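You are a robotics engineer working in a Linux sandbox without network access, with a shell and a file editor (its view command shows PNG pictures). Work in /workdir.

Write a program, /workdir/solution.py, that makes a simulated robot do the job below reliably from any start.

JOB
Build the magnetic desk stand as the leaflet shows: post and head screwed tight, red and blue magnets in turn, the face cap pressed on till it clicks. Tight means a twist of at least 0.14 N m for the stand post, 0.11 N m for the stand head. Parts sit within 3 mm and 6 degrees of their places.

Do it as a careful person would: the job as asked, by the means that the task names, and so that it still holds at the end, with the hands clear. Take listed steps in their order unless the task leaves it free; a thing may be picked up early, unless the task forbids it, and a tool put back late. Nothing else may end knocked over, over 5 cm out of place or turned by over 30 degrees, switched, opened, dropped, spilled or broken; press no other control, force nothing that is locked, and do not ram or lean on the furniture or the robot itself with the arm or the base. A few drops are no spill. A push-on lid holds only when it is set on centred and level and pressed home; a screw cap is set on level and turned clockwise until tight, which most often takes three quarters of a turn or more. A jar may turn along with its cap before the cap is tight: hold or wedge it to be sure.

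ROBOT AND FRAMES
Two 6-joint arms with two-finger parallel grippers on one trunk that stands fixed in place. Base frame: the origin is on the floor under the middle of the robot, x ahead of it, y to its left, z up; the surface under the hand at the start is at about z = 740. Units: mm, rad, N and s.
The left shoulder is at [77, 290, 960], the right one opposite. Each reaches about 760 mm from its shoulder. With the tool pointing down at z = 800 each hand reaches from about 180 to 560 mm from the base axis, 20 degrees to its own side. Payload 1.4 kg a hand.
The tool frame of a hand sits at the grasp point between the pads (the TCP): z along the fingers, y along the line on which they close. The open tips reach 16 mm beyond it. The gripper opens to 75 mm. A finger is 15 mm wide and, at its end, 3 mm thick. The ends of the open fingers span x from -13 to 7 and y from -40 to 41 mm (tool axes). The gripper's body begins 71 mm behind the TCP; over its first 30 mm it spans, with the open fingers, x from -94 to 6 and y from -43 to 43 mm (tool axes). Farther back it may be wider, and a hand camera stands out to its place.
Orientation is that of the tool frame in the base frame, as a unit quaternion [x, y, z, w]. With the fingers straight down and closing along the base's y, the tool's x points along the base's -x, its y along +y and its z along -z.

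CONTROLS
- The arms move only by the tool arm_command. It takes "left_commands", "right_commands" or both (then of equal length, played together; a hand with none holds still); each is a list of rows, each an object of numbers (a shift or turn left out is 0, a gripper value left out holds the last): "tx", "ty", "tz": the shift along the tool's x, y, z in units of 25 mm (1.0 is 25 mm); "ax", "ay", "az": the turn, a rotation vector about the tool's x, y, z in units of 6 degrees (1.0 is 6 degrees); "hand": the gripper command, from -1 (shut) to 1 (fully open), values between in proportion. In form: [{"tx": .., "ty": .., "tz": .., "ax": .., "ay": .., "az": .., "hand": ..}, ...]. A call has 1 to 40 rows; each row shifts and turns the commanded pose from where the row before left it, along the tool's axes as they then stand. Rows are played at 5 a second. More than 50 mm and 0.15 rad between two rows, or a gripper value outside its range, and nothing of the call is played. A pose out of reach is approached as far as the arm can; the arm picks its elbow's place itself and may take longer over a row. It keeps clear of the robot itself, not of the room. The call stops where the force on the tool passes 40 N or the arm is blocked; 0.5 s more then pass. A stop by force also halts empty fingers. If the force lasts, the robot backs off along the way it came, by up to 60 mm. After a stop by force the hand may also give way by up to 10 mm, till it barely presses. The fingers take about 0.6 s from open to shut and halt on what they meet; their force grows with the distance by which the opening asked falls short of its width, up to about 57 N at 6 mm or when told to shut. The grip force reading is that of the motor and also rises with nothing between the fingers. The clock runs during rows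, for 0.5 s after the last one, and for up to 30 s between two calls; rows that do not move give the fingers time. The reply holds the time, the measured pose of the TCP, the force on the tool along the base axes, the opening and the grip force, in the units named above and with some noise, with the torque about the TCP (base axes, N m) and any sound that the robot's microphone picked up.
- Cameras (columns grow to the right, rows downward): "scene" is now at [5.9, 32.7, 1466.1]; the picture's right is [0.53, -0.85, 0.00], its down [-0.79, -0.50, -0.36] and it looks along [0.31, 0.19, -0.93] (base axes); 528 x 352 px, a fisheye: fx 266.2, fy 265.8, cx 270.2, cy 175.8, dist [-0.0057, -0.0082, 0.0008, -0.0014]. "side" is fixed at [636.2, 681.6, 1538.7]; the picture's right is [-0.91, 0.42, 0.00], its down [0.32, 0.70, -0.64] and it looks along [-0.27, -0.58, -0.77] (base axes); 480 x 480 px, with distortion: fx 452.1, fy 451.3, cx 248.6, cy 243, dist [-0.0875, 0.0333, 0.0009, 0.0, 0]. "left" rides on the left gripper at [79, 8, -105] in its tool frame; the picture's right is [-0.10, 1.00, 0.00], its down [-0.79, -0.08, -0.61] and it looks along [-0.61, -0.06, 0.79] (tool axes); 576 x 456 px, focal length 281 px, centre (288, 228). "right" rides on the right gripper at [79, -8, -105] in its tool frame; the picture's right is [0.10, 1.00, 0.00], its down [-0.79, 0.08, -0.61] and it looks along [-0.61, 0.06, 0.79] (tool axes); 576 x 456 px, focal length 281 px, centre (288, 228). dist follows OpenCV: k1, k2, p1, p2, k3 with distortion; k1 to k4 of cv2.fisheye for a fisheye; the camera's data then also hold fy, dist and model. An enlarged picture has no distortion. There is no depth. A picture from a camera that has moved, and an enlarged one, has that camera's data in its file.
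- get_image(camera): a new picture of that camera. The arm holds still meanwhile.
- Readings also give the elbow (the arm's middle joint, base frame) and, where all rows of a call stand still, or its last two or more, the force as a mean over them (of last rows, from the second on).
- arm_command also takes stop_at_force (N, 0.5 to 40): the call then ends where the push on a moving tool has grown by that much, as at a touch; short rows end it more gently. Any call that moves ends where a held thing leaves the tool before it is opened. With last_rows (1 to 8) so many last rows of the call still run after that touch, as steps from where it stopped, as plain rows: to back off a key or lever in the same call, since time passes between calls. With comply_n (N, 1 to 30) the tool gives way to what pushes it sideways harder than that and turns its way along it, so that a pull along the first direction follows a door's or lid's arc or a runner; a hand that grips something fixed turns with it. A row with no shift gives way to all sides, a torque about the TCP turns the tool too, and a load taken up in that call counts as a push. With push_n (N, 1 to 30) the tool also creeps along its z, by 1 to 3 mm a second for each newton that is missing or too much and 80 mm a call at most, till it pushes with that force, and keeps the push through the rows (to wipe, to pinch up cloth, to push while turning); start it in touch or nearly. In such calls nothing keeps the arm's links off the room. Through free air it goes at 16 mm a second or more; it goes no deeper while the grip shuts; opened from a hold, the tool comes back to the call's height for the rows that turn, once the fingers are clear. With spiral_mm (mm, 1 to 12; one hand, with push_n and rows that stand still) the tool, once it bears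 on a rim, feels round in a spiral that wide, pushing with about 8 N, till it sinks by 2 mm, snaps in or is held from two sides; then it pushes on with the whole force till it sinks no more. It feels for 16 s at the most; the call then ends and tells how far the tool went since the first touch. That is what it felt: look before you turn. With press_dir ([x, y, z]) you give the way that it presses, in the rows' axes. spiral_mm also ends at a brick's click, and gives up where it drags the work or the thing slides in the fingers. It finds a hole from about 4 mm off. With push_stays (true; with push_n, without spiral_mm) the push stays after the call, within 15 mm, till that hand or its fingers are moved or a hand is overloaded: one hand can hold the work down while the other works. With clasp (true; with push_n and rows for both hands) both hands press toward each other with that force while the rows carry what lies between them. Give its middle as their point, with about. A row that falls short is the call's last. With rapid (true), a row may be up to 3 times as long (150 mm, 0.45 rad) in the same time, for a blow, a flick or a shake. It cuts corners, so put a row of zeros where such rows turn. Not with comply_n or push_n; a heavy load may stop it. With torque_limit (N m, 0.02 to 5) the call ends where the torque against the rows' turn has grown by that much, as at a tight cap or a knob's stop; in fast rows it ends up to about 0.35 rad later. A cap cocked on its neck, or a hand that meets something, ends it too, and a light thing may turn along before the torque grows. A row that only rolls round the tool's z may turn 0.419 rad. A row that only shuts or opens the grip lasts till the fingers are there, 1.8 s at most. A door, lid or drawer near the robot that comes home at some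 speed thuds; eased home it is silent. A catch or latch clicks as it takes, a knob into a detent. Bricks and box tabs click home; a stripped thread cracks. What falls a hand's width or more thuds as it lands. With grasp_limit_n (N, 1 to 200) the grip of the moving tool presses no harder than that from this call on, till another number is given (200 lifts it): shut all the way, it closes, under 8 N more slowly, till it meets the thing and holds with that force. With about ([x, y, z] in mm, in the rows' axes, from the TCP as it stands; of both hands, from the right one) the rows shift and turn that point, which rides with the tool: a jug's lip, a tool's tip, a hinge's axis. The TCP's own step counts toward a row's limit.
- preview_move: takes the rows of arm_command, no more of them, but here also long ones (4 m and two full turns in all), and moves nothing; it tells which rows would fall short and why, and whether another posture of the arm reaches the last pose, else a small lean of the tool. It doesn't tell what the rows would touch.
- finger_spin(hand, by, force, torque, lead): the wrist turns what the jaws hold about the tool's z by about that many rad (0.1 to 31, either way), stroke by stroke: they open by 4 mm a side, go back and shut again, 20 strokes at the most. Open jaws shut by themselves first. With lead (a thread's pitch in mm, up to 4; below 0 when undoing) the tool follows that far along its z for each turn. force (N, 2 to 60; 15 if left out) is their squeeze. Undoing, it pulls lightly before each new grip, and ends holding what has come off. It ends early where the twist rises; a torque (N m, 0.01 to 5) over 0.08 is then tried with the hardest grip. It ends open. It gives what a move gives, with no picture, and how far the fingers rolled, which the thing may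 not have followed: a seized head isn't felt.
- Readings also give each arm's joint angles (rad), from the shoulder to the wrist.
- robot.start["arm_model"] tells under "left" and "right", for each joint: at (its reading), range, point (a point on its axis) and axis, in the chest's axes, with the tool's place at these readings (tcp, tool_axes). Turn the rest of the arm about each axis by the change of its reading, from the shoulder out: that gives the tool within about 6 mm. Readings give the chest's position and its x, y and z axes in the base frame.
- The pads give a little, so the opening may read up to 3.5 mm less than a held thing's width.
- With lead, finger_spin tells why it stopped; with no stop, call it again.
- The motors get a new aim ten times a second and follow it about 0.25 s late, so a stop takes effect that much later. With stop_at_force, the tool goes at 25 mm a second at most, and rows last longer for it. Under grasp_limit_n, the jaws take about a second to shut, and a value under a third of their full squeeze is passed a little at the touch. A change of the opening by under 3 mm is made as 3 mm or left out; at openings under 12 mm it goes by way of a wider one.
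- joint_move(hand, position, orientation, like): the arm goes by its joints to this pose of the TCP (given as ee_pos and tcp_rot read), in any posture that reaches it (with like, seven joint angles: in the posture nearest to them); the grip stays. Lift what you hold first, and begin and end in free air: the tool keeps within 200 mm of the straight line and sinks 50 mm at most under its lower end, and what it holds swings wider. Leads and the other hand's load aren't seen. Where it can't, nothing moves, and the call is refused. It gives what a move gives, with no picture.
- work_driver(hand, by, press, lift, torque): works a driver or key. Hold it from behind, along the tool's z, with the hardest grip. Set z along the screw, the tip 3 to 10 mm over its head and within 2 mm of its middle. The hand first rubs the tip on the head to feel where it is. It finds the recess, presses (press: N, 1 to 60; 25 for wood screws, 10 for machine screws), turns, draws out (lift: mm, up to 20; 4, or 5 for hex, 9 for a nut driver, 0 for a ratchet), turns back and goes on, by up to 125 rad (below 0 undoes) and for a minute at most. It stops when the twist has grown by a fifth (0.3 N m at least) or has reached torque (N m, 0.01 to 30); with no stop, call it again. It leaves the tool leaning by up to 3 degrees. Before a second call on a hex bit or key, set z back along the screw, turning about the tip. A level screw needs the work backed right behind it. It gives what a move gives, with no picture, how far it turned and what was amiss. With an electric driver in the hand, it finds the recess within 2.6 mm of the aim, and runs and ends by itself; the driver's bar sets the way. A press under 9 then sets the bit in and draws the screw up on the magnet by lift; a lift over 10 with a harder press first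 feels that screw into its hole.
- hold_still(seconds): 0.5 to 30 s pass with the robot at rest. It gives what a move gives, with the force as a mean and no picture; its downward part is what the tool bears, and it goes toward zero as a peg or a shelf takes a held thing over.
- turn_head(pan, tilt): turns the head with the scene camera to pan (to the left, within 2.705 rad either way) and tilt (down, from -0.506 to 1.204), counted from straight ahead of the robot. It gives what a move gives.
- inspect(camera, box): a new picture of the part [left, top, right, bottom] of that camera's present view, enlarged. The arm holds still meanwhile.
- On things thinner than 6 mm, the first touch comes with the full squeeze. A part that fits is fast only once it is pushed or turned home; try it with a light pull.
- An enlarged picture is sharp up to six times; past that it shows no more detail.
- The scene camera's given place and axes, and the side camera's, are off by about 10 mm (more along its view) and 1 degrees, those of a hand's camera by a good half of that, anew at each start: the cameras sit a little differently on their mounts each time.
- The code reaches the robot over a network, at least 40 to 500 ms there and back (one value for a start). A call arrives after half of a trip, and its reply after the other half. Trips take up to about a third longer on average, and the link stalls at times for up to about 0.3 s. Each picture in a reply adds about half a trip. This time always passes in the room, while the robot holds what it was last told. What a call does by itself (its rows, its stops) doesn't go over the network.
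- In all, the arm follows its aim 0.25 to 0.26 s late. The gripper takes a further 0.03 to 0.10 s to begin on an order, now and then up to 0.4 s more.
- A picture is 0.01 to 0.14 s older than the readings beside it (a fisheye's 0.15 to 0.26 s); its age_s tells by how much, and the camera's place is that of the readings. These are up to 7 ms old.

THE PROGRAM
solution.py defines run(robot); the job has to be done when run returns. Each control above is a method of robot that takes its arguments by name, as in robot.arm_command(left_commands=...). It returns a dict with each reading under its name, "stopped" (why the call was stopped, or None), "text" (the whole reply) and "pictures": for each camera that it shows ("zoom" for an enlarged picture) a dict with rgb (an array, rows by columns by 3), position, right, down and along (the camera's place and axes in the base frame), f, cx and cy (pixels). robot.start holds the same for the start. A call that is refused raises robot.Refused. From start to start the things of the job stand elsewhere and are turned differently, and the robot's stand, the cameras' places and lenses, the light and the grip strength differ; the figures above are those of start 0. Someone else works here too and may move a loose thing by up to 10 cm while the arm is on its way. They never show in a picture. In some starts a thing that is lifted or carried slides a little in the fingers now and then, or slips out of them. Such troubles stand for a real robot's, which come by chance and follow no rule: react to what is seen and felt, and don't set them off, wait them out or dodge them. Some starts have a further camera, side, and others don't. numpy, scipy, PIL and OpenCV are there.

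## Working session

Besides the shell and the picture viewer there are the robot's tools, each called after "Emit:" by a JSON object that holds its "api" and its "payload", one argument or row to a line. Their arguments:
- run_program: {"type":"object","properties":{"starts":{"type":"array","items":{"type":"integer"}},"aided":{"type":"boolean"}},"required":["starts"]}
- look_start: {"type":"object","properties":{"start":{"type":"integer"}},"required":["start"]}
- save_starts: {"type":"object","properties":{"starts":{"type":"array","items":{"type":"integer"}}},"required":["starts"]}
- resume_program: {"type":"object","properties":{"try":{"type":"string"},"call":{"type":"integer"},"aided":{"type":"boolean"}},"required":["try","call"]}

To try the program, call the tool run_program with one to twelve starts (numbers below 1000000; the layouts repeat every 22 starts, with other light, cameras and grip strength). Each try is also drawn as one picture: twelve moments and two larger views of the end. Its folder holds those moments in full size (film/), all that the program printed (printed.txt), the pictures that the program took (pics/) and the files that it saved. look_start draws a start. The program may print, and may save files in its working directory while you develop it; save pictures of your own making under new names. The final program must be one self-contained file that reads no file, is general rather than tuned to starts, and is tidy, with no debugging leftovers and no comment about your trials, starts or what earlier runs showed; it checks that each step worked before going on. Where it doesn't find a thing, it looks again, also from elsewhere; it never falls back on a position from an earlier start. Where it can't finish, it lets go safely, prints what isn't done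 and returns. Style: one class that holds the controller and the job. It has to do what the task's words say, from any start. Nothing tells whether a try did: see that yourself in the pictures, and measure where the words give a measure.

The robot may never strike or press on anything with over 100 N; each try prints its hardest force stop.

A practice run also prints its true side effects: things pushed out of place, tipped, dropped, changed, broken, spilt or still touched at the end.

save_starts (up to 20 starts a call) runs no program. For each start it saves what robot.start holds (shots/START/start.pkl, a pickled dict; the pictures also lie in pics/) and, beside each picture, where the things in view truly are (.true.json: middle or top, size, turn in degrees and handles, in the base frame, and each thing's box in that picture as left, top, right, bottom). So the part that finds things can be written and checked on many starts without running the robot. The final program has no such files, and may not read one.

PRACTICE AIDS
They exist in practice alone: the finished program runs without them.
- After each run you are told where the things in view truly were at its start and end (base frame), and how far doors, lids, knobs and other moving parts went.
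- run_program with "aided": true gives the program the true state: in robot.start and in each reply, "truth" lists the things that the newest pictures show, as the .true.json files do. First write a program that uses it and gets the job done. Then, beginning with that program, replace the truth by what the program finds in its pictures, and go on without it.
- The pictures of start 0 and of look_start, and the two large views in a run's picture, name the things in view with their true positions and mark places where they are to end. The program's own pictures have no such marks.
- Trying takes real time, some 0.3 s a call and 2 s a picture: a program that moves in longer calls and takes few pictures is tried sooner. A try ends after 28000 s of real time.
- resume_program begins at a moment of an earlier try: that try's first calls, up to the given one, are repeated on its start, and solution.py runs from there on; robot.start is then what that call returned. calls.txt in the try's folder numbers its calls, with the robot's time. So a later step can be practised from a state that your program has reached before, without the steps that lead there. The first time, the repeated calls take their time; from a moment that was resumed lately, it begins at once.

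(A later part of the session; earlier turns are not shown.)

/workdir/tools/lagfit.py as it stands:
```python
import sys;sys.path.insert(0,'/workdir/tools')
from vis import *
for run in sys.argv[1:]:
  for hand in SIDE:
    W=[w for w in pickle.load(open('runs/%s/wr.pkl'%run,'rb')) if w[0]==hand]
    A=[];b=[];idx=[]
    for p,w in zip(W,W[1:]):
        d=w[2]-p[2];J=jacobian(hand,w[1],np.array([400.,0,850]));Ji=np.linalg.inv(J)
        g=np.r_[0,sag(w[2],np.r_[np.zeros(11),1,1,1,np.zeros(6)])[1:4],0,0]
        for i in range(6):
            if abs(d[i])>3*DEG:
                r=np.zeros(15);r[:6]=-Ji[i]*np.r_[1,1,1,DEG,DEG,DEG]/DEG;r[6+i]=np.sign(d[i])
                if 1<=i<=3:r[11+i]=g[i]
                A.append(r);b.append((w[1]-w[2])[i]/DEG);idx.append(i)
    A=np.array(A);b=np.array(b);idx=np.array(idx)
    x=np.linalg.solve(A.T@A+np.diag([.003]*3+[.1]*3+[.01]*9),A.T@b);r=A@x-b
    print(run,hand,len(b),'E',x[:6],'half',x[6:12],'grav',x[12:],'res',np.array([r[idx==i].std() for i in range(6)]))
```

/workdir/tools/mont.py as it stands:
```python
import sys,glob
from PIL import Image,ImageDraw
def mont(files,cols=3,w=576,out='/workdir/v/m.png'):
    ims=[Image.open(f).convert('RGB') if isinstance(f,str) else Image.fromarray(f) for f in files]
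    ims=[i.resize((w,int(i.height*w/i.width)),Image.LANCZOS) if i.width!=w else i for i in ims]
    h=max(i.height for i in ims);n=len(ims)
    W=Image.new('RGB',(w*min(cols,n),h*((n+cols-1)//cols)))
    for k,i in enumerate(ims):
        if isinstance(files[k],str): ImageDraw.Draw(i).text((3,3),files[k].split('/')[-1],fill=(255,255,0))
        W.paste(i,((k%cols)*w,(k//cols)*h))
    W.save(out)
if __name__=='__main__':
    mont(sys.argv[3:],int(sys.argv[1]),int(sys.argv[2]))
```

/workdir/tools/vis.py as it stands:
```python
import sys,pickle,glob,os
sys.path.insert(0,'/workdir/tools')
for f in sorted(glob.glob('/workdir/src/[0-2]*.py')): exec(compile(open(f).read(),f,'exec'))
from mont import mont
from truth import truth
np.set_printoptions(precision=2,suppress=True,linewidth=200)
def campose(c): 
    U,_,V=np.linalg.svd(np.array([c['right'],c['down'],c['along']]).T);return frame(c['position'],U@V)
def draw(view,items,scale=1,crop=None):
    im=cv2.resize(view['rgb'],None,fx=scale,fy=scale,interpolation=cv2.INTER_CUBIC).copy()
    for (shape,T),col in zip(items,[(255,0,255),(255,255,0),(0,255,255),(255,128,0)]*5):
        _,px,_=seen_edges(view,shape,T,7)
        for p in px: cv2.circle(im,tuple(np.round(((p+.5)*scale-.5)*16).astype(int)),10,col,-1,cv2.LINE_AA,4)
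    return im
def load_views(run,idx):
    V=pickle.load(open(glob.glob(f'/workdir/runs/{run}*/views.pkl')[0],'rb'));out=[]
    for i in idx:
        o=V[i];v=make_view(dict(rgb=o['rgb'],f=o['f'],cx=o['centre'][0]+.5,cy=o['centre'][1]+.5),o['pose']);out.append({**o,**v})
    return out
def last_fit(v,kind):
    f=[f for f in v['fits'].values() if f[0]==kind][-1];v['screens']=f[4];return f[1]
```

```bash
cd /workdir && cut -c1-230 runs/025_start3/log.txt | grep -v "steer miss" | head -120; python3 tools/lagfit.py 025_start0 025_start1 025_start3
```

```text
STOCK v1 foot(481,14) cover(475,306) head(488,-202) cap(549,-275) ballast(344,147) ballast(409,148) post(514,149) ring(363,278) red(585,49) red(509,-57) red(403,-252) blue(433,-118) blue(335,47) blue(343,-252) # 13
CAL right 9 res [0.75 0.91 0.92 0.11 0.17 0.28] off [ 0.31 -0.01  0.64  0.46 -0.63  0.66] lens [ 76.52   2.04 -91.37]
CAL left 9 res [1.6  1.85 1.58 0.1  0.11 0.36] off [ 0.66 -0.95  1.37 -5.67  0.46  1.11] lens [  83.55   11.2  -102.38]
STATE cal call 75
PICK ballast left cost 8.61 pitch 10 lean 0 at [409. 149. 752.] calls 8 open 53.50 grasp [ 3.85 -0.   22.96] # 87
MISFIT ballast v27 stand 0.81 foot 0.81 ballast 0.91 dist 1.10 tilt 3.45 [-0.86  0.14 -0.68  0.38 -3.43  0.01] foot [482.65  15.35] -179.29
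  truth [([345.0, 135.0, 759.0], -87.0, 0), ([456.0, 0.0, 763.0], -90.0, 0)] [([479.0, 0.0, 780.0], -90.0, 0)]
PICK ballast left cost 10.32 pitch 20 lean 0 at [344. 148. 752.] calls 10 open 53.50 grasp [ 5.41  0.   23.2 ] # 119
MISFIT ballast v33 stand 0.72 foot 0.79 ballast 0.93 dist 1.16 tilt 1.81 [-0.61 -0.52 -0.85  0.16 -1.8   0.38] foot [482.46  16.23] -179.04
  truth [([502.0, 0.0, 763.0], -90.0, 0), ([456.0, 0.0, 763.0], -90.0, 0)] [([479.0, 0.0, 780.0], -90.0, 0)]
PICK cover left cost 4.81 pitch 15 lean 0 at [476. 307. 752.] calls 7 open 23.80 grasp [ 6.21 -0.   31.35] # 153
MISFIT cover v39 stand 0.77 foot 0.77 cover 0.54 dist 0.50 tilt 0.12 [-0.13  0.37 -0.35  0.04 -0.12 -0.  ] foot [481.19  13.14] 179.46
  truth [([479.0, 0.0, 774.0], 26.0, 0)] [([479.0, 0.0, 780.0], -90.0, 0)]
PICK ring left cost 9.97 pitch 15 lean 0 at [364. 278. 751.] calls 10 open 23.00 grasp [ 3.97  0.   19.36] # 184
MISFIT ring v45 stand 0.62 foot 0.70 ring 0.72 dist 1.12 tilt 0.45 [-0.92  0.3  -0.59  0.25  0.37 -0.01] foot [483.96  15.38] 179.15
  truth [([479.0, 1.0, 792.0], -116.0, 0)] [([479.0, 0.0, 780.0], -90.0, 0)]
 see v46 post 0.45 [515.87 150.18 751.84] tilt 0.14
 see v47 post 0.59 [514.31 150.12 751.66] tilt 0.02
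PICK post left cost 1.24 pitch 20 lean 0 at [514. 150. 752.] calls 11 open 18.90 grasp [18.74  0.   59.  ] # 214
 watch v48 post 0.57 stand 0.68 foot 0.75 guide [ 0.17 -0.11 -0.66] held [-3.14 -0.91 17.24 -0.33 -0.11  0.12] grasp [18.35  0.14 59.02]
 watch v49 post 0.62 stand 0.67 foot 0.75 guide [ 0.22 -0.05 -0.6 ] held [-0.53 -1.95  7.76 -0.06 -0.1  -0.38] grasp [18.31  0.18 59.1 ]
 watch v50 post 0.66 stand 0.66 foot 0.74 guide [ 0.32 -0.18 -0.92] held [ 1.14 -0.    5.45  0.57 -0.34  1.53] grasp [18.31  0.18 59.15]
 watch v51 post 0.67 stand 0.67 foot 0.76 guide [ 0.2  -0.09 -0.58] held [-0.2  -1.1   7.14 -0.37 -0.09  0.03] grasp [18.3   0.12 59.21]
 watch v52 post 0.68 stand 0.65 foot 0.74 guide [ 0.27 -0.1  -0.93] held [-1.02  0.68 -0.48  0.45  0.63  0.8 ] grasp [18.26  0.05 59.25]
MISFIT post v53 stand 0.63 foot 0.72 post 0.70 dist 1.09 tilt 0.38 [-0.75  0.22 -0.76  0.14  0.32 -0.  ] foot [484.07  15.79] 177.14
  truth [([479.0, 0.0, 850.0], -103.0, 0)] [([479.0, 0.0, 780.0], -90.0, 0)]
strokes 25.00 31.16 -98.84
grip 0 v55 stand 0.56 foot 0.58 post 0.82 rise 48.44 err [ 2.84  1.2  -0.13] [ 0.02  0.53 -4.18] [([479.0, 1.0, 850.0], -103.0, 0)] [([479.0, 1.0, 780.0], -90.0, 0)] # 252
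   [0.31] [0.04] [7.6] [ 0.23  3.24 -5.74  0.09  0.12  1.07]
twist 0 0.32 0.05 [-1.0, -0.2, 6.2] [ 0.49  0.2  -0.44  0.13  0.01 -1.67] [([479.0, 0.0, 850.0], -169.0, 0)] [([479.0, 0.0, 780.0], -90.0, 0)]
twist 1 0.32 0.05 [-3.0, 1.4, 8.4] [ 0.62  0.18 -0.85  0.09  0.12 -3.99] [([479.0, 1.0, 850.0], -171.0, 0)] [([479.0, 1.0, 780.0], -90.0, 0)]
twist 2 0.45 0.08 [-1.7, 0.1, 8.2] [ 0.59  0.33 -0.82  0.11  0.05 -5.69] [([479.0, 1.0, 850.0], -173.0, 0)] [([479.0, 1.0, 780.0], -90.0, 0)]
twist 3 0.44 0.07 [-1.9, 0.7, 8.0] [ 0.92  0.25 -0.91  0.15  0.17 -7.67] [([479.0, 0.0, 850.0], -175.0, 0)] [([479.0, 0.0, 780.0], -90.0, 0)]
twist 4 0.42 0.07 [-3.8, 1.6, 14.4] [ 0.52  1.5  -1.6   0.43  0.35 -9.91] [([479.0, 0.0, 850.0], -177.0, 0)] [([479.0, 0.0, 780.0], -90.0, 0)]
twist 5 0.55 0.08 [-2.7, 0.9, 15.0] [  0.62   1.51  -1.57   0.43   0.26 -11.76] [([479.0, 0.0, 850.0], -179.0, 0)] [([479.0, 0.0, 780.0], -90.0, 0)]
twist 6 0.56 0.05 [-2.1, 2.2, 14.9] [  0.77   1.43  -1.63   0.47   0.3  -13.83] [([479.0, 0.0, 850.0], 179.0, 0)] [([479.0, 0.0, 780.0], -90.0, 0)]
twist 7 0.64 0.06 [-3.4, 1.6, 15.5] [  0.99   1.57  -1.58   0.4    0.27 -15.87] [([479.0, 0.0, 850.0], 177.0, 0)] [([479.0, 0.0, 780.0], -90.0, 0)]
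twist 8 0.55 0.06 [-4.4, 2.7, 24.6] [ -1.91   4.82  -8.27   1.24   1.48 -17.75] [([479.0, 0.0, 849.0], 175.0, 0)] [([479.0, 0.0, 780.0], -90.0, 0)]
twist 9 0.63 0.04 [-2.8, 1.9, 24.6] [ -1.67   4.8   -7.95   1.21   1.48 -19.57] [([479.0, 0.0, 849.0], 173.0, 0)] [([479.0, 0.0, 780.0], -90.0, 0)]
twist 10 0.56 0.04 [-2.9, 1.6, 24.7] [ -1.12   4.6   -7.09   1.26   1.46 -21.59] [([479.0, 0.0, 849.0], 171.0, 0)] [([479.0, 0.0, 780.0], -90.0, 0)]
twist 11 0.53 0.08 [-3.9, 2.5, 24.3] [ -0.55   4.61  -7.54   1.19   1.46 -23.72] [([480.0, 0.0, 849.0], 169.0, 0)] [([479.0, 0.0, 780.0], -90.0, 0)]
twist 12 0.58 0.07 [-3.2, 1.4, 24.9] [ -0.42   4.28  -8.26   1.14   1.54 -25.53] [([480.0, 0.0, 849.0], 167.0, 0)] [([480.0, 0.0, 780.0], -90.0, 0)]
twist 13 0.97 0.05 [-2.7, 1.2, 24.9] [ -0.18   4.42  -7.72   1.04   1.25 -27.61] [([480.0, 0.0, 849.0], 165.0, 0)] [([480.0, 0.0, 780.0], -90.0, 0)]
twist 14 0.41 0.04 [-3.9, 2.1, 24.7] [  0.52   4.18  -5.64   1.12   1.43 -29.77] [([480.0, 0.0, 849.0], 163.0, 0)] [([480.0, 0.0, 780.0], -90.0, 0)]
twist 15 0.73 0.04 [-2.4, 0.4, 25.1] [  1.11   4.01  -5.47   1.01   1.24 -31.46] [([480.0, 0.0, 849.0], 162.0, 0)] [([480.0, 0.0, 780.0], -90.0, 0)]
twist 16 0.42 0.01 [-2.7, 1.5, 25.2] [  1.14   4.04  -6.68   0.98   1.48 -33.86] [([480.0, 0.0, 849.0], 159.0, 0)] [([480.0, 0.0, 780.0], -90.0, 0)]
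twist 17 0.90 0.04 [-2.7, 1.6, 24.9] [  1.36   3.99  -6.31   0.88   1.29 -35.58] [([480.0, 0.0, 849.0], 157.0, 0)] [([480.0, 0.0, 780.0], -90.0, 0)]
end 48.17 v56 stand 0.64 foot 0.78 post 0.73
 see v57 head 0.89 [ 490.8 -205.7  751.7] tilt 0.44
 see v58 head 0.90 [ 490.61 -205.18  751.7 ] tilt 0.38
PICK head right cost 2.29 pitch 20 lean 0 at [ 488. -202.  752.] calls 11 open 57.00 grasp [ 6.29  0.   25.69] # 309
 watch v59 head 0.93 stand 0.71 post 0.66 guide [-0.02 -0.17  0.18] held [ 1.9  -1.6  18.82  0.89 -0.65 -0.04] grasp [ 5.81  0.02 25.24]
 watch v60 head 0.93 stand 0.90 post 0.87 guide [-0.2  -0.17  0.39] held [-0.69 -0.43  5.81  0.02  0.53  0.11] grasp [ 5.88  0.03 25.16]
 watch v61 head 0.93 stand 0.86 post 0.83 guide [ 0.31 -0.09  0.18] held [ 0.55  0.41 -0.48  0.06  0.05  0.08] grasp [ 5.79  0.03 25.18]
MISFIT head v62 stand 0.74 post 0.80 head 0.90 dist 0.38 tilt 0.09 [ 0.41  0.12  0.1  -0.02 -0.09 -0.25] foot [482.76  16.27] 177.80
  truth [([480.0, -1.0, 903.0], 117.0, 0)] [([480.0, -1.0, 780.0], -90.0, 0)]
strokes 30.00 101.81 -28.19
grip 0 v64 stand 0.88 post 0.88 head 0.80 rise 89.92 err [ 1.49  1.57 -1.11] [ 0.15  0.53 -2.32] [([480.0, 0.0, 903.0], 117.0, 0)] [([480.0, 0.0, 780.0], -90.0, 0)] # 336
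   [0.61] [0.06] [6.9] [ 0.24  0.51 -4.48 -0.5  -0.18  0.72]
twist 0 0.19 0.06 [-2.2, -1.6, 7.1] [ 0.01  0.63 -1.05 -0.25  0.19 -1.77] [([480.0, -1.0, 903.0], 51.0, 0)] [([480.0, -1.0, 780.0], -90.0, 0)]
twist 1 0.20 0.04 [-1.4, -2.0, 7.1] [-0.01  0.8  -1.29 -0.25  0.17 -3.71] [([480.0, -1.0, 903.0], 49.0, 0)] [([480.0, -1.0, 780.0], -90.0, 0)]
twist 2 0.23 0.05 [-0.2, -0.7, 8.4] [-0.06  0.94 -1.27 -0.32  0.2  -5.82] [([480.0, -1.0, 903.0], 47.0, 0)] [([480.0, -1.0, 780.0], -90.0, 0)]
end 89.90 v65 stand 0.90 post 0.90 head 0.82
 see v66 red 0.86 [ 403.91 -255.09  752.03] tilt 0.08
 see v67 red 0.79 [ 403.16 -255.31  751.96] tilt 0.12
PICK red right cost 12.38 pitch 20 lean 0 at [ 403. -252.  752.] calls 6 open 10.80 grasp [ 5.75  0.   22.49] # 356
 watch v68 red 0.83 stand 0.91 head 0.91 guide [ 0.06  0.03 -0.75] held [-2.17  0.15 25.64  1.44 -1.63 -0.12] grasp [ 5.44  0.01 22.44]
 watch v69 red 0.79 stand 0.88 head 0.90 guide [ 0.01  0.01 -0.28] held [-0.43  2.36  7.57  0.75 -0.62  0.33] grasp [ 5.51 -0.   22.35]
 watch v70 red 0.78 stand 0.86 head 0.88 guide [ 0.09  0.07 -1.27] held [-0.68 -0.07  0.39 -0.25  0.04  0.13] grasp [ 5.36 -0.02 22.31]
MISFIT red v71 stand 0.90 head 0.90 red 0.77 dist 0.43 tilt 0.15 [-0.51  0.39  0.46 -0.    0.15  0.  ] foot [483.53  15.36] 177.46
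  truth [([585.0, 34.0, 758.0], 152.0, 0), ([508.0, -72.0, 758.0], -45.0, 0), ([462.0, -6.0, 917.0], -53.0, 0)] [([480.0, -1.0, 780.0], -90.0, 0)]
 see v72 red 0.82 red 0.41 [585.28  50.18 751.82] tilt 0.07
 see v73 red 0.76 [585.62  51.35 751.64] tilt 0.10
PICK red left cost 17.63 pitch 30 lean 0 at [585.  49. 752.] calls 12 open 10.50 grasp [ 6.6 -0.  22.7] # 391
 watch v74 red 0.87 stand 0.79 head 0.87 guide [ 0.03 -0.03 -0.75] held [-3.82  4.5  24.11 -0.79 -1.07 -0.01] grasp [ 6.32  0.02 22.82]
 watch v75 red 0.83 stand 0.76 head 0.86 guide [ 0.04 -0.02 -1.07] held [ 1.37  0.55 10.75 -0.89 -0.86  0.18] grasp [ 6.22  0.01 22.99]
 watch v76 red 0.74 stand 0.71 head 0.84 guide [ 0.12 -0.09 -1.81] held [-1.22  0.7   0.8  -0.42  0.38 -0.05] grasp [ 6.21  0.02 23.02]
MISFIT red v77 stand 0.75 head 0.86 red 0.80 dist 0.44 tilt 0.21 [ 0.27 -0.54  0.09 -0.13  0.17  0.  ] foot [484.23  11.63] 177.23
  truth [([493.0, -13.0, 917.0], 160.0, 0), ([508.0, -72.0, 758.0], -45.0, 0), ([462.0, -6.0, 917.0], -53.0, 0)] [([480.0, -1.0, 780.0], -90.0, 0)]
 see v78 red 0.85 red 0.49 [509.26 -57.92 751.83] tilt 0.04
   trim 12 False [ 7.94 11.09 31.25]
 see v79 red 0.78 [509.19 -56.72 751.93] tilt 0.08
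PICK red right cost 20.33 pitch 30 lean 0 at [509. -57. 752.] calls 23 open 10.80 grasp [ 7.57 -0.   22.33] # 433
 watch v80 red 0.79 stand 0.44 head 0.53 guide [ 0.03  0.02 -0.34] held [ 0.99 -9.14 21.08  0.78 -0.86  1.92] grasp [ 6.25 -0.08 21.98]
 watch v81 red 0.70 stand 0.37 head 0.45 guide [ 0.04 -0.05  0.32] held [-0.48 -0.01  5.38  0.36 -0.65  1.53] grasp [ 6.25 -0.13 21.99]
 watch v82 red 0.80 stand 0.35 head 0.44 guide [ 0.12  0.06 -1.07] held [ 0.6  -0.06  3.91  0.52 -0.71  0.45] grasp [ 6.17 -0.08 22.  ]
 watch v83 red 0.77 stand 0.37 head 0.45 guide [ 0.   -0.03  0.19] held [-0.31  0.39  5.29  0.42 -0.53  1.06] grasp [ 6.12 -0.16 21.95]
TROUBLE the stand is not seen v84 red 0.82 stand 0.35
SETDOWN right [ 402.35 -186.52  752.  ] # 464
STOCK v86 cap(549,-275) red(397,-184) blue(432,-118) blue(335,46) blue(343,-252) # 473
 see v87 red 0.85 red 0.34 [ 396.34 -185.21  751.78] tilt 0.12
 see v88 red 0.84 [ 396.33 -184.85  751.77] tilt 0.12
  !call 480 arm_command stopped in row 3 (right hand): the force on the tool passed its limit at 40 N (the readings are from after the stop); the commanded pose is now the measured one ['stopped in row 3 (right hand): the force on
TROUBLE the arm was stopped: stopped in row 3 (right hand): the force on the tool passed its limit at 40 N (the readings are from after the stop); the commanded pose is now the measured one v88 red 0.84
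STOCK v90 cap(549,-275) red(396,-184) blue(432,-117) blue(335,47) blue(343,-252) # 492
 see v91 red 0.84 red 0.39 [ 397.15 -186.91  751.92] tilt 0.12
 see v92 red 0.84 [ 397.03 -186.93  751.8 ] tilt 0.16
  !call 499 arm_command stopped in row 3 (right hand): the force on the tool passed its limit at 40 N (the readings are from after the stop); the commanded pose is now the measured one ['stopped in row 3 (right hand): the force on
TROUBLE the arm was stopped: stopped in row 3 (right hand): the force on the tool passed its limit at 40 N (the readings are from after the stop); the commanded pose is now the measured one v92 red 0.84
STOCK v94 cap(549,-275) red(396,-184) blue(432,-118) blue(335,47) blue(343,-252) # 511
 see v95 red 0.84 red 0.40 [ 397.17 -184.73  751.92] tilt 0.07
 see v96 red 0.83 [ 396.45 -184.86  751.81] tilt 0.12
PICK red right cost 15.41 pitch 25 lean 0 at [ 397. -185.  752.] calls 14 open 10.50 grasp [ 6.19  0.   22.64] # 528
 watch v97 red 0.92 stand 0.58 head 0.81 guide [-0.03 -0.22 -0.51] held [-1.71 -4.26 28.76  1.19 -1.69 -0.19] grasp [ 5.74 -0.03 22.6 ]
 watch v98 red 0.85 stand 0.53 head 0.42 guide [-0.23 -0.49 -0.04] held [-0.01  0.01 11.63  0.86 -1.18 -0.56] grasp [ 5.7   0.02 22.66]
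   trim 12 False [ 0.51  1.24 11.07]
TROUBLE the stand is not seen v99 red 0.82 stand 0.24
SETDOWN right [ 422.87 -246.34  752.  ] # 560
STOCK v101 cap(549,-275) red(421,-242) blue(432,-118) blue(335,46) blue(343,-252) # 569
TROUBLE the red cannot be taken v101 other 0.95 stand 0.50 foot 0.43 cap 0.71 red 0.86 red 0.85 red 0.86 red 0.87 red 0.50 red 0.89
025_start0 left 258 E [ 0.13 -0.17  3.23 -0.13 -0.46 -0.3 ] half [0.23 1.34 1.   0.73 0.75 0.63] grav [-0.91 -0.41 -4.2 ] res [0.28 0.62 1.09 0.55 0.21 0.21]
025_start0 right 60 E [-0.   -0.56 -1.01 -0.1  -0.09  0.26] half [0.33 1.15 0.9  0.74 0.59 0.74] grav [ 0.07 -0.21 -1.29] res [0.13 0.41 0.3  0.28 0.12 0.16]
025_start1 left 260 E [-2.2  -0.73 -1.45  0.07  0.31 -0.22] half [0.24 1.28 0.74 0.73 0.66 0.83] grav [-0.05 -0.42  0.71] res [0.25 0.51 0.79 0.48 0.16 0.27]
025_start1 right 53 E [-0.2  -1.18 -2.91 -0.18  0.28 -0.16] half [0.36 1.15 0.8  0.95 0.92 0.75] grav [ 0.15  0.32 -2.47] res [0.07 0.36 0.27 0.28 0.15 0.08]
025_start3 left 199 E [-0.54  0.07 -0.97 -0.04  0.2   0.05] half [0.22 1.17 1.06 0.77 0.89 0.89] grav [-0.06 -0.14 -0.88] res [0.25 0.54 0.53 0.57 0.21 0.22]
025_start3 right 223 E [-0.37  1.93  3.09  0.3  -0.34  0.19] half [0.37 1.2  1.21 0.76 0.78 0.82] grav [-0.45 -0.18 -1.1 ] res [0.23 0.61 0.52 0.85 0.78 0.25]
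```

```bash
cd /workdir && cut -c1-200 runs/025_start0/log.txt | head -70; echo =======; cut -c1-200 runs/025_start1/log.txt | grep -v "steer miss" | grep -v "^twist\|truth" | head -70
```

```text
   steer miss [-0.38 -0.31  0.08  0.23  1.27 -0.03] at [ 0.87 -0.04  1.82  1.37  0.   -0.  ] # 1
STOCK v1 foot(497,64) cover(548,387) head(558,-80) cap(586,-230) ballast(426,199) ballast(361,199) post(531,198) ring(383,330) red(624,77) red(426,-54) red(414,-201) blue(452,-94) blue(354,-201) blue(
   steer miss [-0.08 -1.04  1.75 -0.99  0.02  0.03] at [ 0.85  1.19  0.61  1.26 -0.36  1.47] # 37
CAL right 8 res [0.83 1.35 2.02 0.09 0.21 0.49] off [-1.01  0.37  1.14  1.04  2.51 -1.32] lens [  78.16   -5.73 -103.77]
   steer miss [ 0.04 -0.47  2.03 -1.41 -0.12 -0.14] at [ 0.85  0.76  0.6   1.5  -0.36  1.47] # 40
CAL left 9 res [0.74 1.01 1.2  0.11 0.21 0.24] off [ 0.44  0.66  0.89  2.09 -3.75 -0.92] lens [ 73.24  11.35 -96.76]
STATE cal call 71
PICK ballast left cost 8.26 pitch 10 lean 0 at [427. 199. 752.] calls 10 open 53.40 grasp [ 3.52  0.   22.29] # 85
   steer miss [ 0.13 -0.23  1.49 -0.65  0.14 -0.06] at [-0.54  0.97  0.91  1.05  0.13 -0.5 ] # 87
MISFIT ballast v26 stand 0.76 foot 0.77 ballast 0.88 dist 1.22 tilt 2.34 [ 1.06 -0.48 -0.46 -0.32  2.32  0.57] foot [500.17  64.68] 0.00
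  truth [([345.0, 185.0, 759.0], -87.0, 0), ([502.0, 50.0, 763.0], -90.0, 0)] [([480.0, 50.0, 780.0], -90.0, 0)]
PICK ballast left cost 8.62 pitch 10 lean 0 at [361. 200. 752.] calls 8 open 53.40 grasp [ 4.09  0.   23.39] # 121
  !call 122 arm_command stopped in row 6 (left hand): the held thing left the tool; the commanded pose is now the measured one ['stopped in row 6 (left hand): the held thing left the tool; the command
TROUBLE the arm was stopped: stopped in row 6 (left hand): the held thing left the tool; the commanded pose is now the measured one v28 ballast 0.85
STOCK v30 cover(547,387) head(557,-80) cap(586,-229) ballast(515,63) post(532,198) ring(382,330) red(624,77) red(426,-54) red(414,-201) blue(452,-93) blue(312,-91) blue(354,-201) # 132
   steer miss [-0.23 -0.41  1.5  -0.14  0.05 -0.09] at [-0.54  1.02  0.94  0.96  0.13 -0.5 ] # 134
PICK ballast left cost 9.61 pitch 10 lean 0 at [516.  64. 760.] calls 11 open 53.40 grasp [ 2.92  0.   21.83] # 146
   trim 12 False [-1.71  0.45  7.12]
   trim 12 False [-0.69 -0.76  7.25]
   steer miss [-0.28  1.23 -0.    0.06 -0.02 -0.3 ] at [-0.55  0.89  1.26  0.69  0.15 -0.52] # 222
   trim 12 False [ 0.16 -0.15  2.61]
TROUBLE the ballast does not go in v45 ballast 0.77 stand 0.57 foot 0.76
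SETDOWN left [376.    44.87 752.  ] # 259
STOCK v47 cover(548,387) head(557,-80) cap(586,-230) ballast(356,203) post(531,198) ring(382,330) red(624,77) red(414,-201) red(426,-54) blue(452,-93) blue(354,-201) blue(313,-91) # 268
PICK ballast left cost 9.26 pitch 10 lean 0 at [357. 203. 752.] calls 13 open 53.40 grasp [ 3.74 -0.   22.64] # 284
   trim 12 False [ 1.43 -0.48  1.94]
   trim 12 False [ 2.32 -0.72  2.15]
   steer miss [ 0.14  1.21 -0.   -0.41 -0.02  0.29] at [-0.53  1.12  0.82  0.99  0.13 -0.44] # 317
MISFIT ballast v55 stand 0.52 foot 0.66 ballast 0.90 dist 1.52 tilt 3.53 [ 1.17 -0.96 -0.44 -0.24  3.52  0.22] foot [554.07  64.08] -3.50
  truth [([511.0, 53.0, 763.0], -93.0, 0), ([358.0, 32.0, 759.0], -135.0, 0)] [([534.0, 51.0, 780.0], -93.0, 0)]
   steer miss [ 0.34  0.78 -0.92  1.2   0.21  0.36] at [ 0.13  0.63  1.42  0.78  0.06 -0.02] # 341
PICK cover left cost 5.27 pitch 15 lean 0 at [548. 387. 752.] calls 10 open 23.80 grasp [ 7.44  0.   32.86] # 353
MISFIT cover v61 stand 0.47 foot 0.43 cover 0.53 dist 2.42 tilt 0.99 [-3.58  0.2   1.41 -0.44 -0.74 -0.03] foot [557.84  62.54] 1.54
  truth [([534.0, 52.0, 774.0], 174.0, 0)] [([534.0, 51.0, 780.0], -93.0, 0)]
TROUBLE the cover does not sit right v61 stand 0.47 foot 0.43 cover 0.53
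STOCK v63 cover(551,65) head(557,-80) cap(586,-230) post(531,198) ring(382,330) red(414,-201) red(426,-54) red(624,77) blue(452,-93) blue(354,-201) blue(313,-90) # 387
   trim 12 False [-0.72  0.77 -1.15]
PICK cover left cost 6.49 pitch 15 lean 0 at [552.  65. 760.] calls 19 open 25.20 grasp [ 6.11 -0.   31.42] # 409
   trim 12 False [ 1.33 -0.66  3.7 ]
TROUBLE the stand is not seen v69 cover 0.56 stand 0.34
   steer miss [ 0.18  1.98 -0.    1.24  0.12  0.24] at [-0.54  1.    0.73  1.05  0.06  0.01] # 443
SETDOWN left [416.76 164.61 752.  ] # 450
   steer miss [-0.22 -1.23 -0.83 -0.15  0.18 -0.17] at [-0.46 -0.18  1.98  0.92  0.05  0.03] # 452
STOCK v71 cover(411,164) head(557,-80) cap(586,-230) post(531,198) ring(383,330) red(624,77) red(414,-201) red(426,-54) blue(452,-93) blue(354,-201) blue(313,-90) # 459
PICK cover left cost 21.94 pitch 40 lean 0 at [411. 164. 752.] calls 16 open 23.50 grasp [14.91 -0.   29.01] # 478
   steer miss [ 0.18 -0.24 -0.57  1.33 -0.01 -0.01] at [-0.39 -0.18  2.51  0.08 -0.15  0.27] # 479
   steer miss [ 0.64 -0.92  1.9  -0.64 -0.16  0.16] at [-0.29  1.14  0.45  1.    0.    0.12] # 480
   steer miss [-0.07  3.41 -5.17  2.21 -0.04  0.29] at [-0.29  1.17  0.45  0.97  0.    0.12] # 481
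TROUBLE the stand is not seen v74 cover 0.59 stand 0.11
   steer miss [ 0.2   1.07 -0.    1.49 -0.09  0.12] at [-0.29  1.15  0.45  1.03 -0.    0.13] # 483
   steer miss [-0.11  0.87  2.21 -0.4  -0.13 -0.15] at [-0.29  1.1   0.45  1.13 -0.    0.13] # 484
SETDOWN left [396.25  84.74 752.  ] # 490
TROUBLE the stand is not seen v76 other 0.93 stand 0.09
TROUBLE the stand is not seen v78 other 0.93 stand 0.20
=======
STOCK v1 foot(474,107) cover(505,414) head(534,-46) cap(558,-211) ballast(338,241) ballast(403,241) post(508,241) ring(359,371) red(550,30) red(394,-159) red(331,-128) blue(472,-117) blue(427,-101) bl
CAL right 7 res [1.4  1.5  1.8  0.32 0.23 0.22] off [ 0.04 -0.08  0.93 -0.47 -1.19 -0.52] lens [  79.51   -5.19 -108.64]
CAL left 9 res [1.39 1.08 1.64 0.18 0.35 0.2 ] off [-0.72 -0.1   1.28  1.49  1.88  4.23] lens [ 82.49  10.03 -98.64]
STATE cal call 69
PICK ballast left cost 8.20 pitch 10 lean 0 at [404. 241. 752.] calls 9 open 53.50 grasp [ 2.94 -0.   22.69] # 82
MISFIT ballast v25 stand 0.81 foot 0.81 ballast 0.93 dist 1.00 tilt 3.55 [ 0.87 -0.16 -0.49 -0.14  3.55  0.16] foot [476.22 108.9 ] 179.88
PICK ballast left cost 8.26 pitch 10 lean 0 at [339. 241. 752.] calls 12 open 53.50 grasp [ 3.73  0.   23.06] # 119
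MISFIT ballast v31 stand 0.72 foot 0.86 ballast 0.94 dist 1.42 tilt 2.50 [ 1.08 -0.87 -0.48 -0.1   2.49  0.7 ] foot [476.59 107.94] 179.97
PICK cover left cost 4.52 pitch 10 lean 0 at [506. 415. 752.] calls 7 open 25.20 grasp [ 5.3  -0.   33.07] # 146
MISFIT cover v37 stand 0.55 foot 0.55 cover 0.61 dist 0.20 tilt 0.24 [-0.42 -0.01  0.47  0.07 -0.23  0.  ] foot [476.01 107.67] 179.92
PICK ring left cost 11.23 pitch 10 lean 0 at [359. 372. 751.] calls 8 open 22.80 grasp [ 2.3 -0.  19.2] # 175
MISFIT ring v43 stand 0.54 foot 0.49 ring 0.72 dist 0.41 tilt 0.08 [-0.22 -0.11 -0.34  0.04 -0.07 -0.  ] foot [474.76 105.14] 179.11
 see v44 post 0.49 [512.23 241.51 752.  ] tilt 0.16
 see v45 post 0.64 [510.37 241.01 751.78] tilt 0.07
PICK post left cost 0.02 pitch 10 lean 0 at [509. 242. 752.] calls 10 open 19.20 grasp [10.06  0.   61.76] # 204
 watch v46 post 0.68 stand 0.57 foot 0.50 guide [ 0.17 -0.02 -0.67] held [-5.79 -2.31 17.19 -0.57 -0.65 -0.21] grasp [10.22  0.12 61.87]
 watch v47 post 0.70 stand 0.56 foot 0.50 guide [ 0.05  0.   -0.23] held [-0.2  -1.08  8.34  0.04 -1.49 -0.17] grasp [10.25  0.14 61.91]
 watch v48 post 0.64 stand 0.56 foot 0.49 guide [-0.01 -0.2  -0.81] held [ 0.04  0.03  1.66 -0.04 -1.37 -0.21] grasp [10.61 -0.08 61.95]
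MISFIT post v49 stand 0.58 foot 0.54 post 0.74 dist 0.24 tilt 0.36 [-0.36  0.17  0.27  0.11  0.35 -0.  ] foot [475.94 106.64] 179.12
strokes 10.00 55.09 -104.91
grip 0 v51 stand 0.56 foot 0.72 post 0.78 rise 48.78 err [ 0.49 -4.42 -1.06] [ 0.7  -0.2  -1.72] [([479.0, 100.0, 850.0], -110.0, 0)] [([479.0, 100.0, 780.0], -90.0, 0)] # 238
   [0.27] [0.04] [6.9] [ 0.14 -3.53 -3.53 -0.41 -0.31  0.3 ]
end 37.51 v52 stand 0.55 foot 0.52 post 0.81
 see v53 head 0.87 [539.41 -49.14 751.76] tilt 0.33
 see v54 head 0.85 [542.56 -51.61 752.99] tilt 0.53
PICK head left cost 4.96 pitch 25 lean 0 at [535. -46. 752.] calls 16 open 57.70 grasp [ 7.61 -0.   26.06] # 268
 watch v55 head 0.87 stand 0.59 post 0.52 guide [-0.03  0.21  0.15] held [-7.66 -3.05 17.46 -0.28 -0.61 -0.35] grasp [ 7.78 -0.12 25.34]
 watch v56 head 0.88 stand 0.52 post 0.47 guide [ 0.01  0.07 -0.07] held [ 1.85 -1.83 17.95 -0.69 -2.06  0.15] grasp [ 7.94 -0.14 25.11]
 watch v57 head 0.86 stand 0.55 post 0.46 guide [ 0.15 -0.29 -0.37] held [ 2.75 -2.06  8.55  0.2  -0.01  0.42] grasp [ 8.23 -0.13 24.97]
 watch v58 head 0.87 stand 0.60 post 0.51 guide [0.01 0.05 0.08] held [-0.55 -0.42 16.47  0.05 -0.65  0.28] grasp [ 8.23 -0.14 24.92]
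 watch v59 head 0.86 stand 0.53 post 0.42 guide [ 0.12 -0.2  -0.38] held [ 2.94 -2.12  8.4   0.21  0.03  0.55] grasp [ 8.3  -0.13 24.87]
   trim 12 False [ 2.38 -2.12  6.15]
 watch v60 head 0.87 stand 0.60 post 0.49 guide [-0.05  0.05  0.1 ] held [ 0.88 -0.73 10.7   0.02 -0.15  0.52] grasp [ 8.23 -0.13 24.88]
 watch v61 head 0.86 stand 0.53 post 0.41 guide [ 0.14 -0.09 -0.37] held [ 2.82 -2.    8.56  0.14  0.04  0.56] grasp [ 8.23 -0.13 24.87]
 watch v62 head 0.87 stand 0.62 post 0.53 guide [-0.07  0.12 -0.05] held [-0.29  1.07 16.53  0.38 -0.52  0.45] grasp [ 8.12 -0.13 24.89]
 watch v63 head 0.85 stand 0.53 post 0.43 guide [ 0.25 -0.17 -0.32] held [ 2.71 -1.98  8.47  0.16  0.05  0.34] grasp [ 8.14 -0.14 24.86]
   trim 12 False [ 2.39 -1.57  5.81]
 watch v64 head 0.87 stand 0.61 post 0.51 guide [ 0.05 -0.05  0.02] held [ 0.88 -0.75 10.48  0.   -0.18  0.35] grasp [ 8.06 -0.13 24.9 ]
 watch v65 head 0.87 stand 0.51 post 0.38 guide [ 0.18 -0.11 -0.2 ] held [ 3.15 -2.09  8.14  0.09  0.09  0.67] grasp [ 8.04 -0.12 24.91]
   trim 12 False [ 2.53 -2.77  5.65]
 watch v66 head 0.86 stand 0.62 post 0.53 guide [ 0.05 -0.05  0.06] held [ 0.86 -0.75 10.4  -0.01 -0.2   0.42] grasp [ 7.96 -0.12 24.94]
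 watch v67 head 0.86 stand 0.53 post 0.41 guide [ 0.2  -0.06 -0.24] held [ 2.9  -1.98  8.39  0.11  0.06  0.65] grasp [ 7.96 -0.13 24.95]
TROUBLE the head does not go in v67 head 0.86 stand 0.53 post 0.41
SETDOWN left [493.81 386.65 752.  ] # 370
STOCK v69 head(487,380) cap(558,-211) red(550,31) red(394,-159) red(331,-128) blue(472,-117) blue(427,-101) blue(334,-159) # 379
 see v70 head 0.90 [491.02 383.15 751.56] tilt 0.27
 see v71 head 0.92 [490.62 383.19 751.43] tilt 0.34
PICK head left cost 1.10 pitch 10 lean 0 at [488. 380. 752.] calls 17 open 57.40 grasp [ 3.71 -0.   26.13] # 399
 watch v72 head 0.88 stand 0.69 post 0.61 guide [ 0.19  0.22 -0.33] held [-1.81 -3.33 21.26 -1.26 -1.19  0.04] grasp [ 2.77 -0.24 25.37]
 watch v73 head 0.88 stand 0.76 post 0.68 guide [ 0.16  0.12 -0.07] held [ 0.96 -0.44 16.08 -0.11 -1.46  0.05] grasp [ 2.81 -0.25 25.25]
   trim 12 False [ 1.41 -1.16 11.71]
 watch v74 head 0.88 stand 0.76 post 0.70 guide [ 0.36 -0.2  -0.65] held [ 1.45 -1.17  8.89  0.02 -0.29  0.08] grasp [ 2.93 -0.25 25.21]
   trim 12 False [ 1.32 -1.47  5.77]
 watch v75 head 0.87 stand 0.78 post 0.68 guide [-0.08 -0.04  0.24] held [ 0.95 -0.76  9.91  0.01 -0.24  0.03] grasp [ 2.92 -0.25 25.19]
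 watch v76 head 0.88 stand 0.73 post 0.70 guide [-0.01 -0.27 -0.02] held [ 1.5  -1.13  8.21  0.06 -0.01  0.24] grasp [ 2.93 -0.26 25.18]
 watch v77 head 0.88 stand 0.49 post 0.46 guide [ 0.06 -0.47  0.18] held [-2.4   1.17 10.13 -0.01 -0.18  0.27] grasp [ 2.91 -0.24 25.18]
   trim 12 False [-1.85  0.32  5.9 ]
 watch v78 head 0.88 stand 0.46 post 0.06 guide [ 0.11 -0.97  0.15] held [-7.49 -0.54  8.    0.07  0.04  0.29] grasp [ 2.94 -0.25 25.17]
   trim 12 False [-6.47  0.03  4.91]
TROUBLE the stand is not seen v79 head 0.89 stand 0.00
SETDOWN left [433.84 326.62 752.  ] # 478
STOCK v81 head(425,321) cap(559,-211) red(549,30) red(394,-159) red(331,-128) blue(472,-117) blue(427,-101) blue(334,-159) # 487
 see v82 head 0.88 [427.96 324.39 751.95] tilt 0.33
 see v83 head 0.82 [427.41 324.49 752.05] tilt 0.32
PICK head left cost 12.26 pitch 35 lean 0 at [425. 322. 752.] calls 13 open 57.00 grasp [ 9.28 -0.   24.62] # 503
 watch v84 head 0.83 stand 0.44 post 0.30 guide [ 0.48 -4.83 -0.9 ] held [ 3.52 -4.71 22.48  0.18 11.26  0.14] grasp [ 8.67 -0.21 24.13]
TROUBLE the stand is not seen v85 head 0.83 stand 0.00
SETDOWN left [374.    26.58 752.  ] # 516
TROUBLE the stand is not seen v87 other 0.92 stand 0.00
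TROUBLE the stand is not seen v89 other 0.92 stand 0.00
```

```bash
cd /workdir && python3 tools/mont.py 3 500 runs/025_start3/v/0{76,77,80,81,84,88,97,98,99}.png
```

```text
(no output)
```

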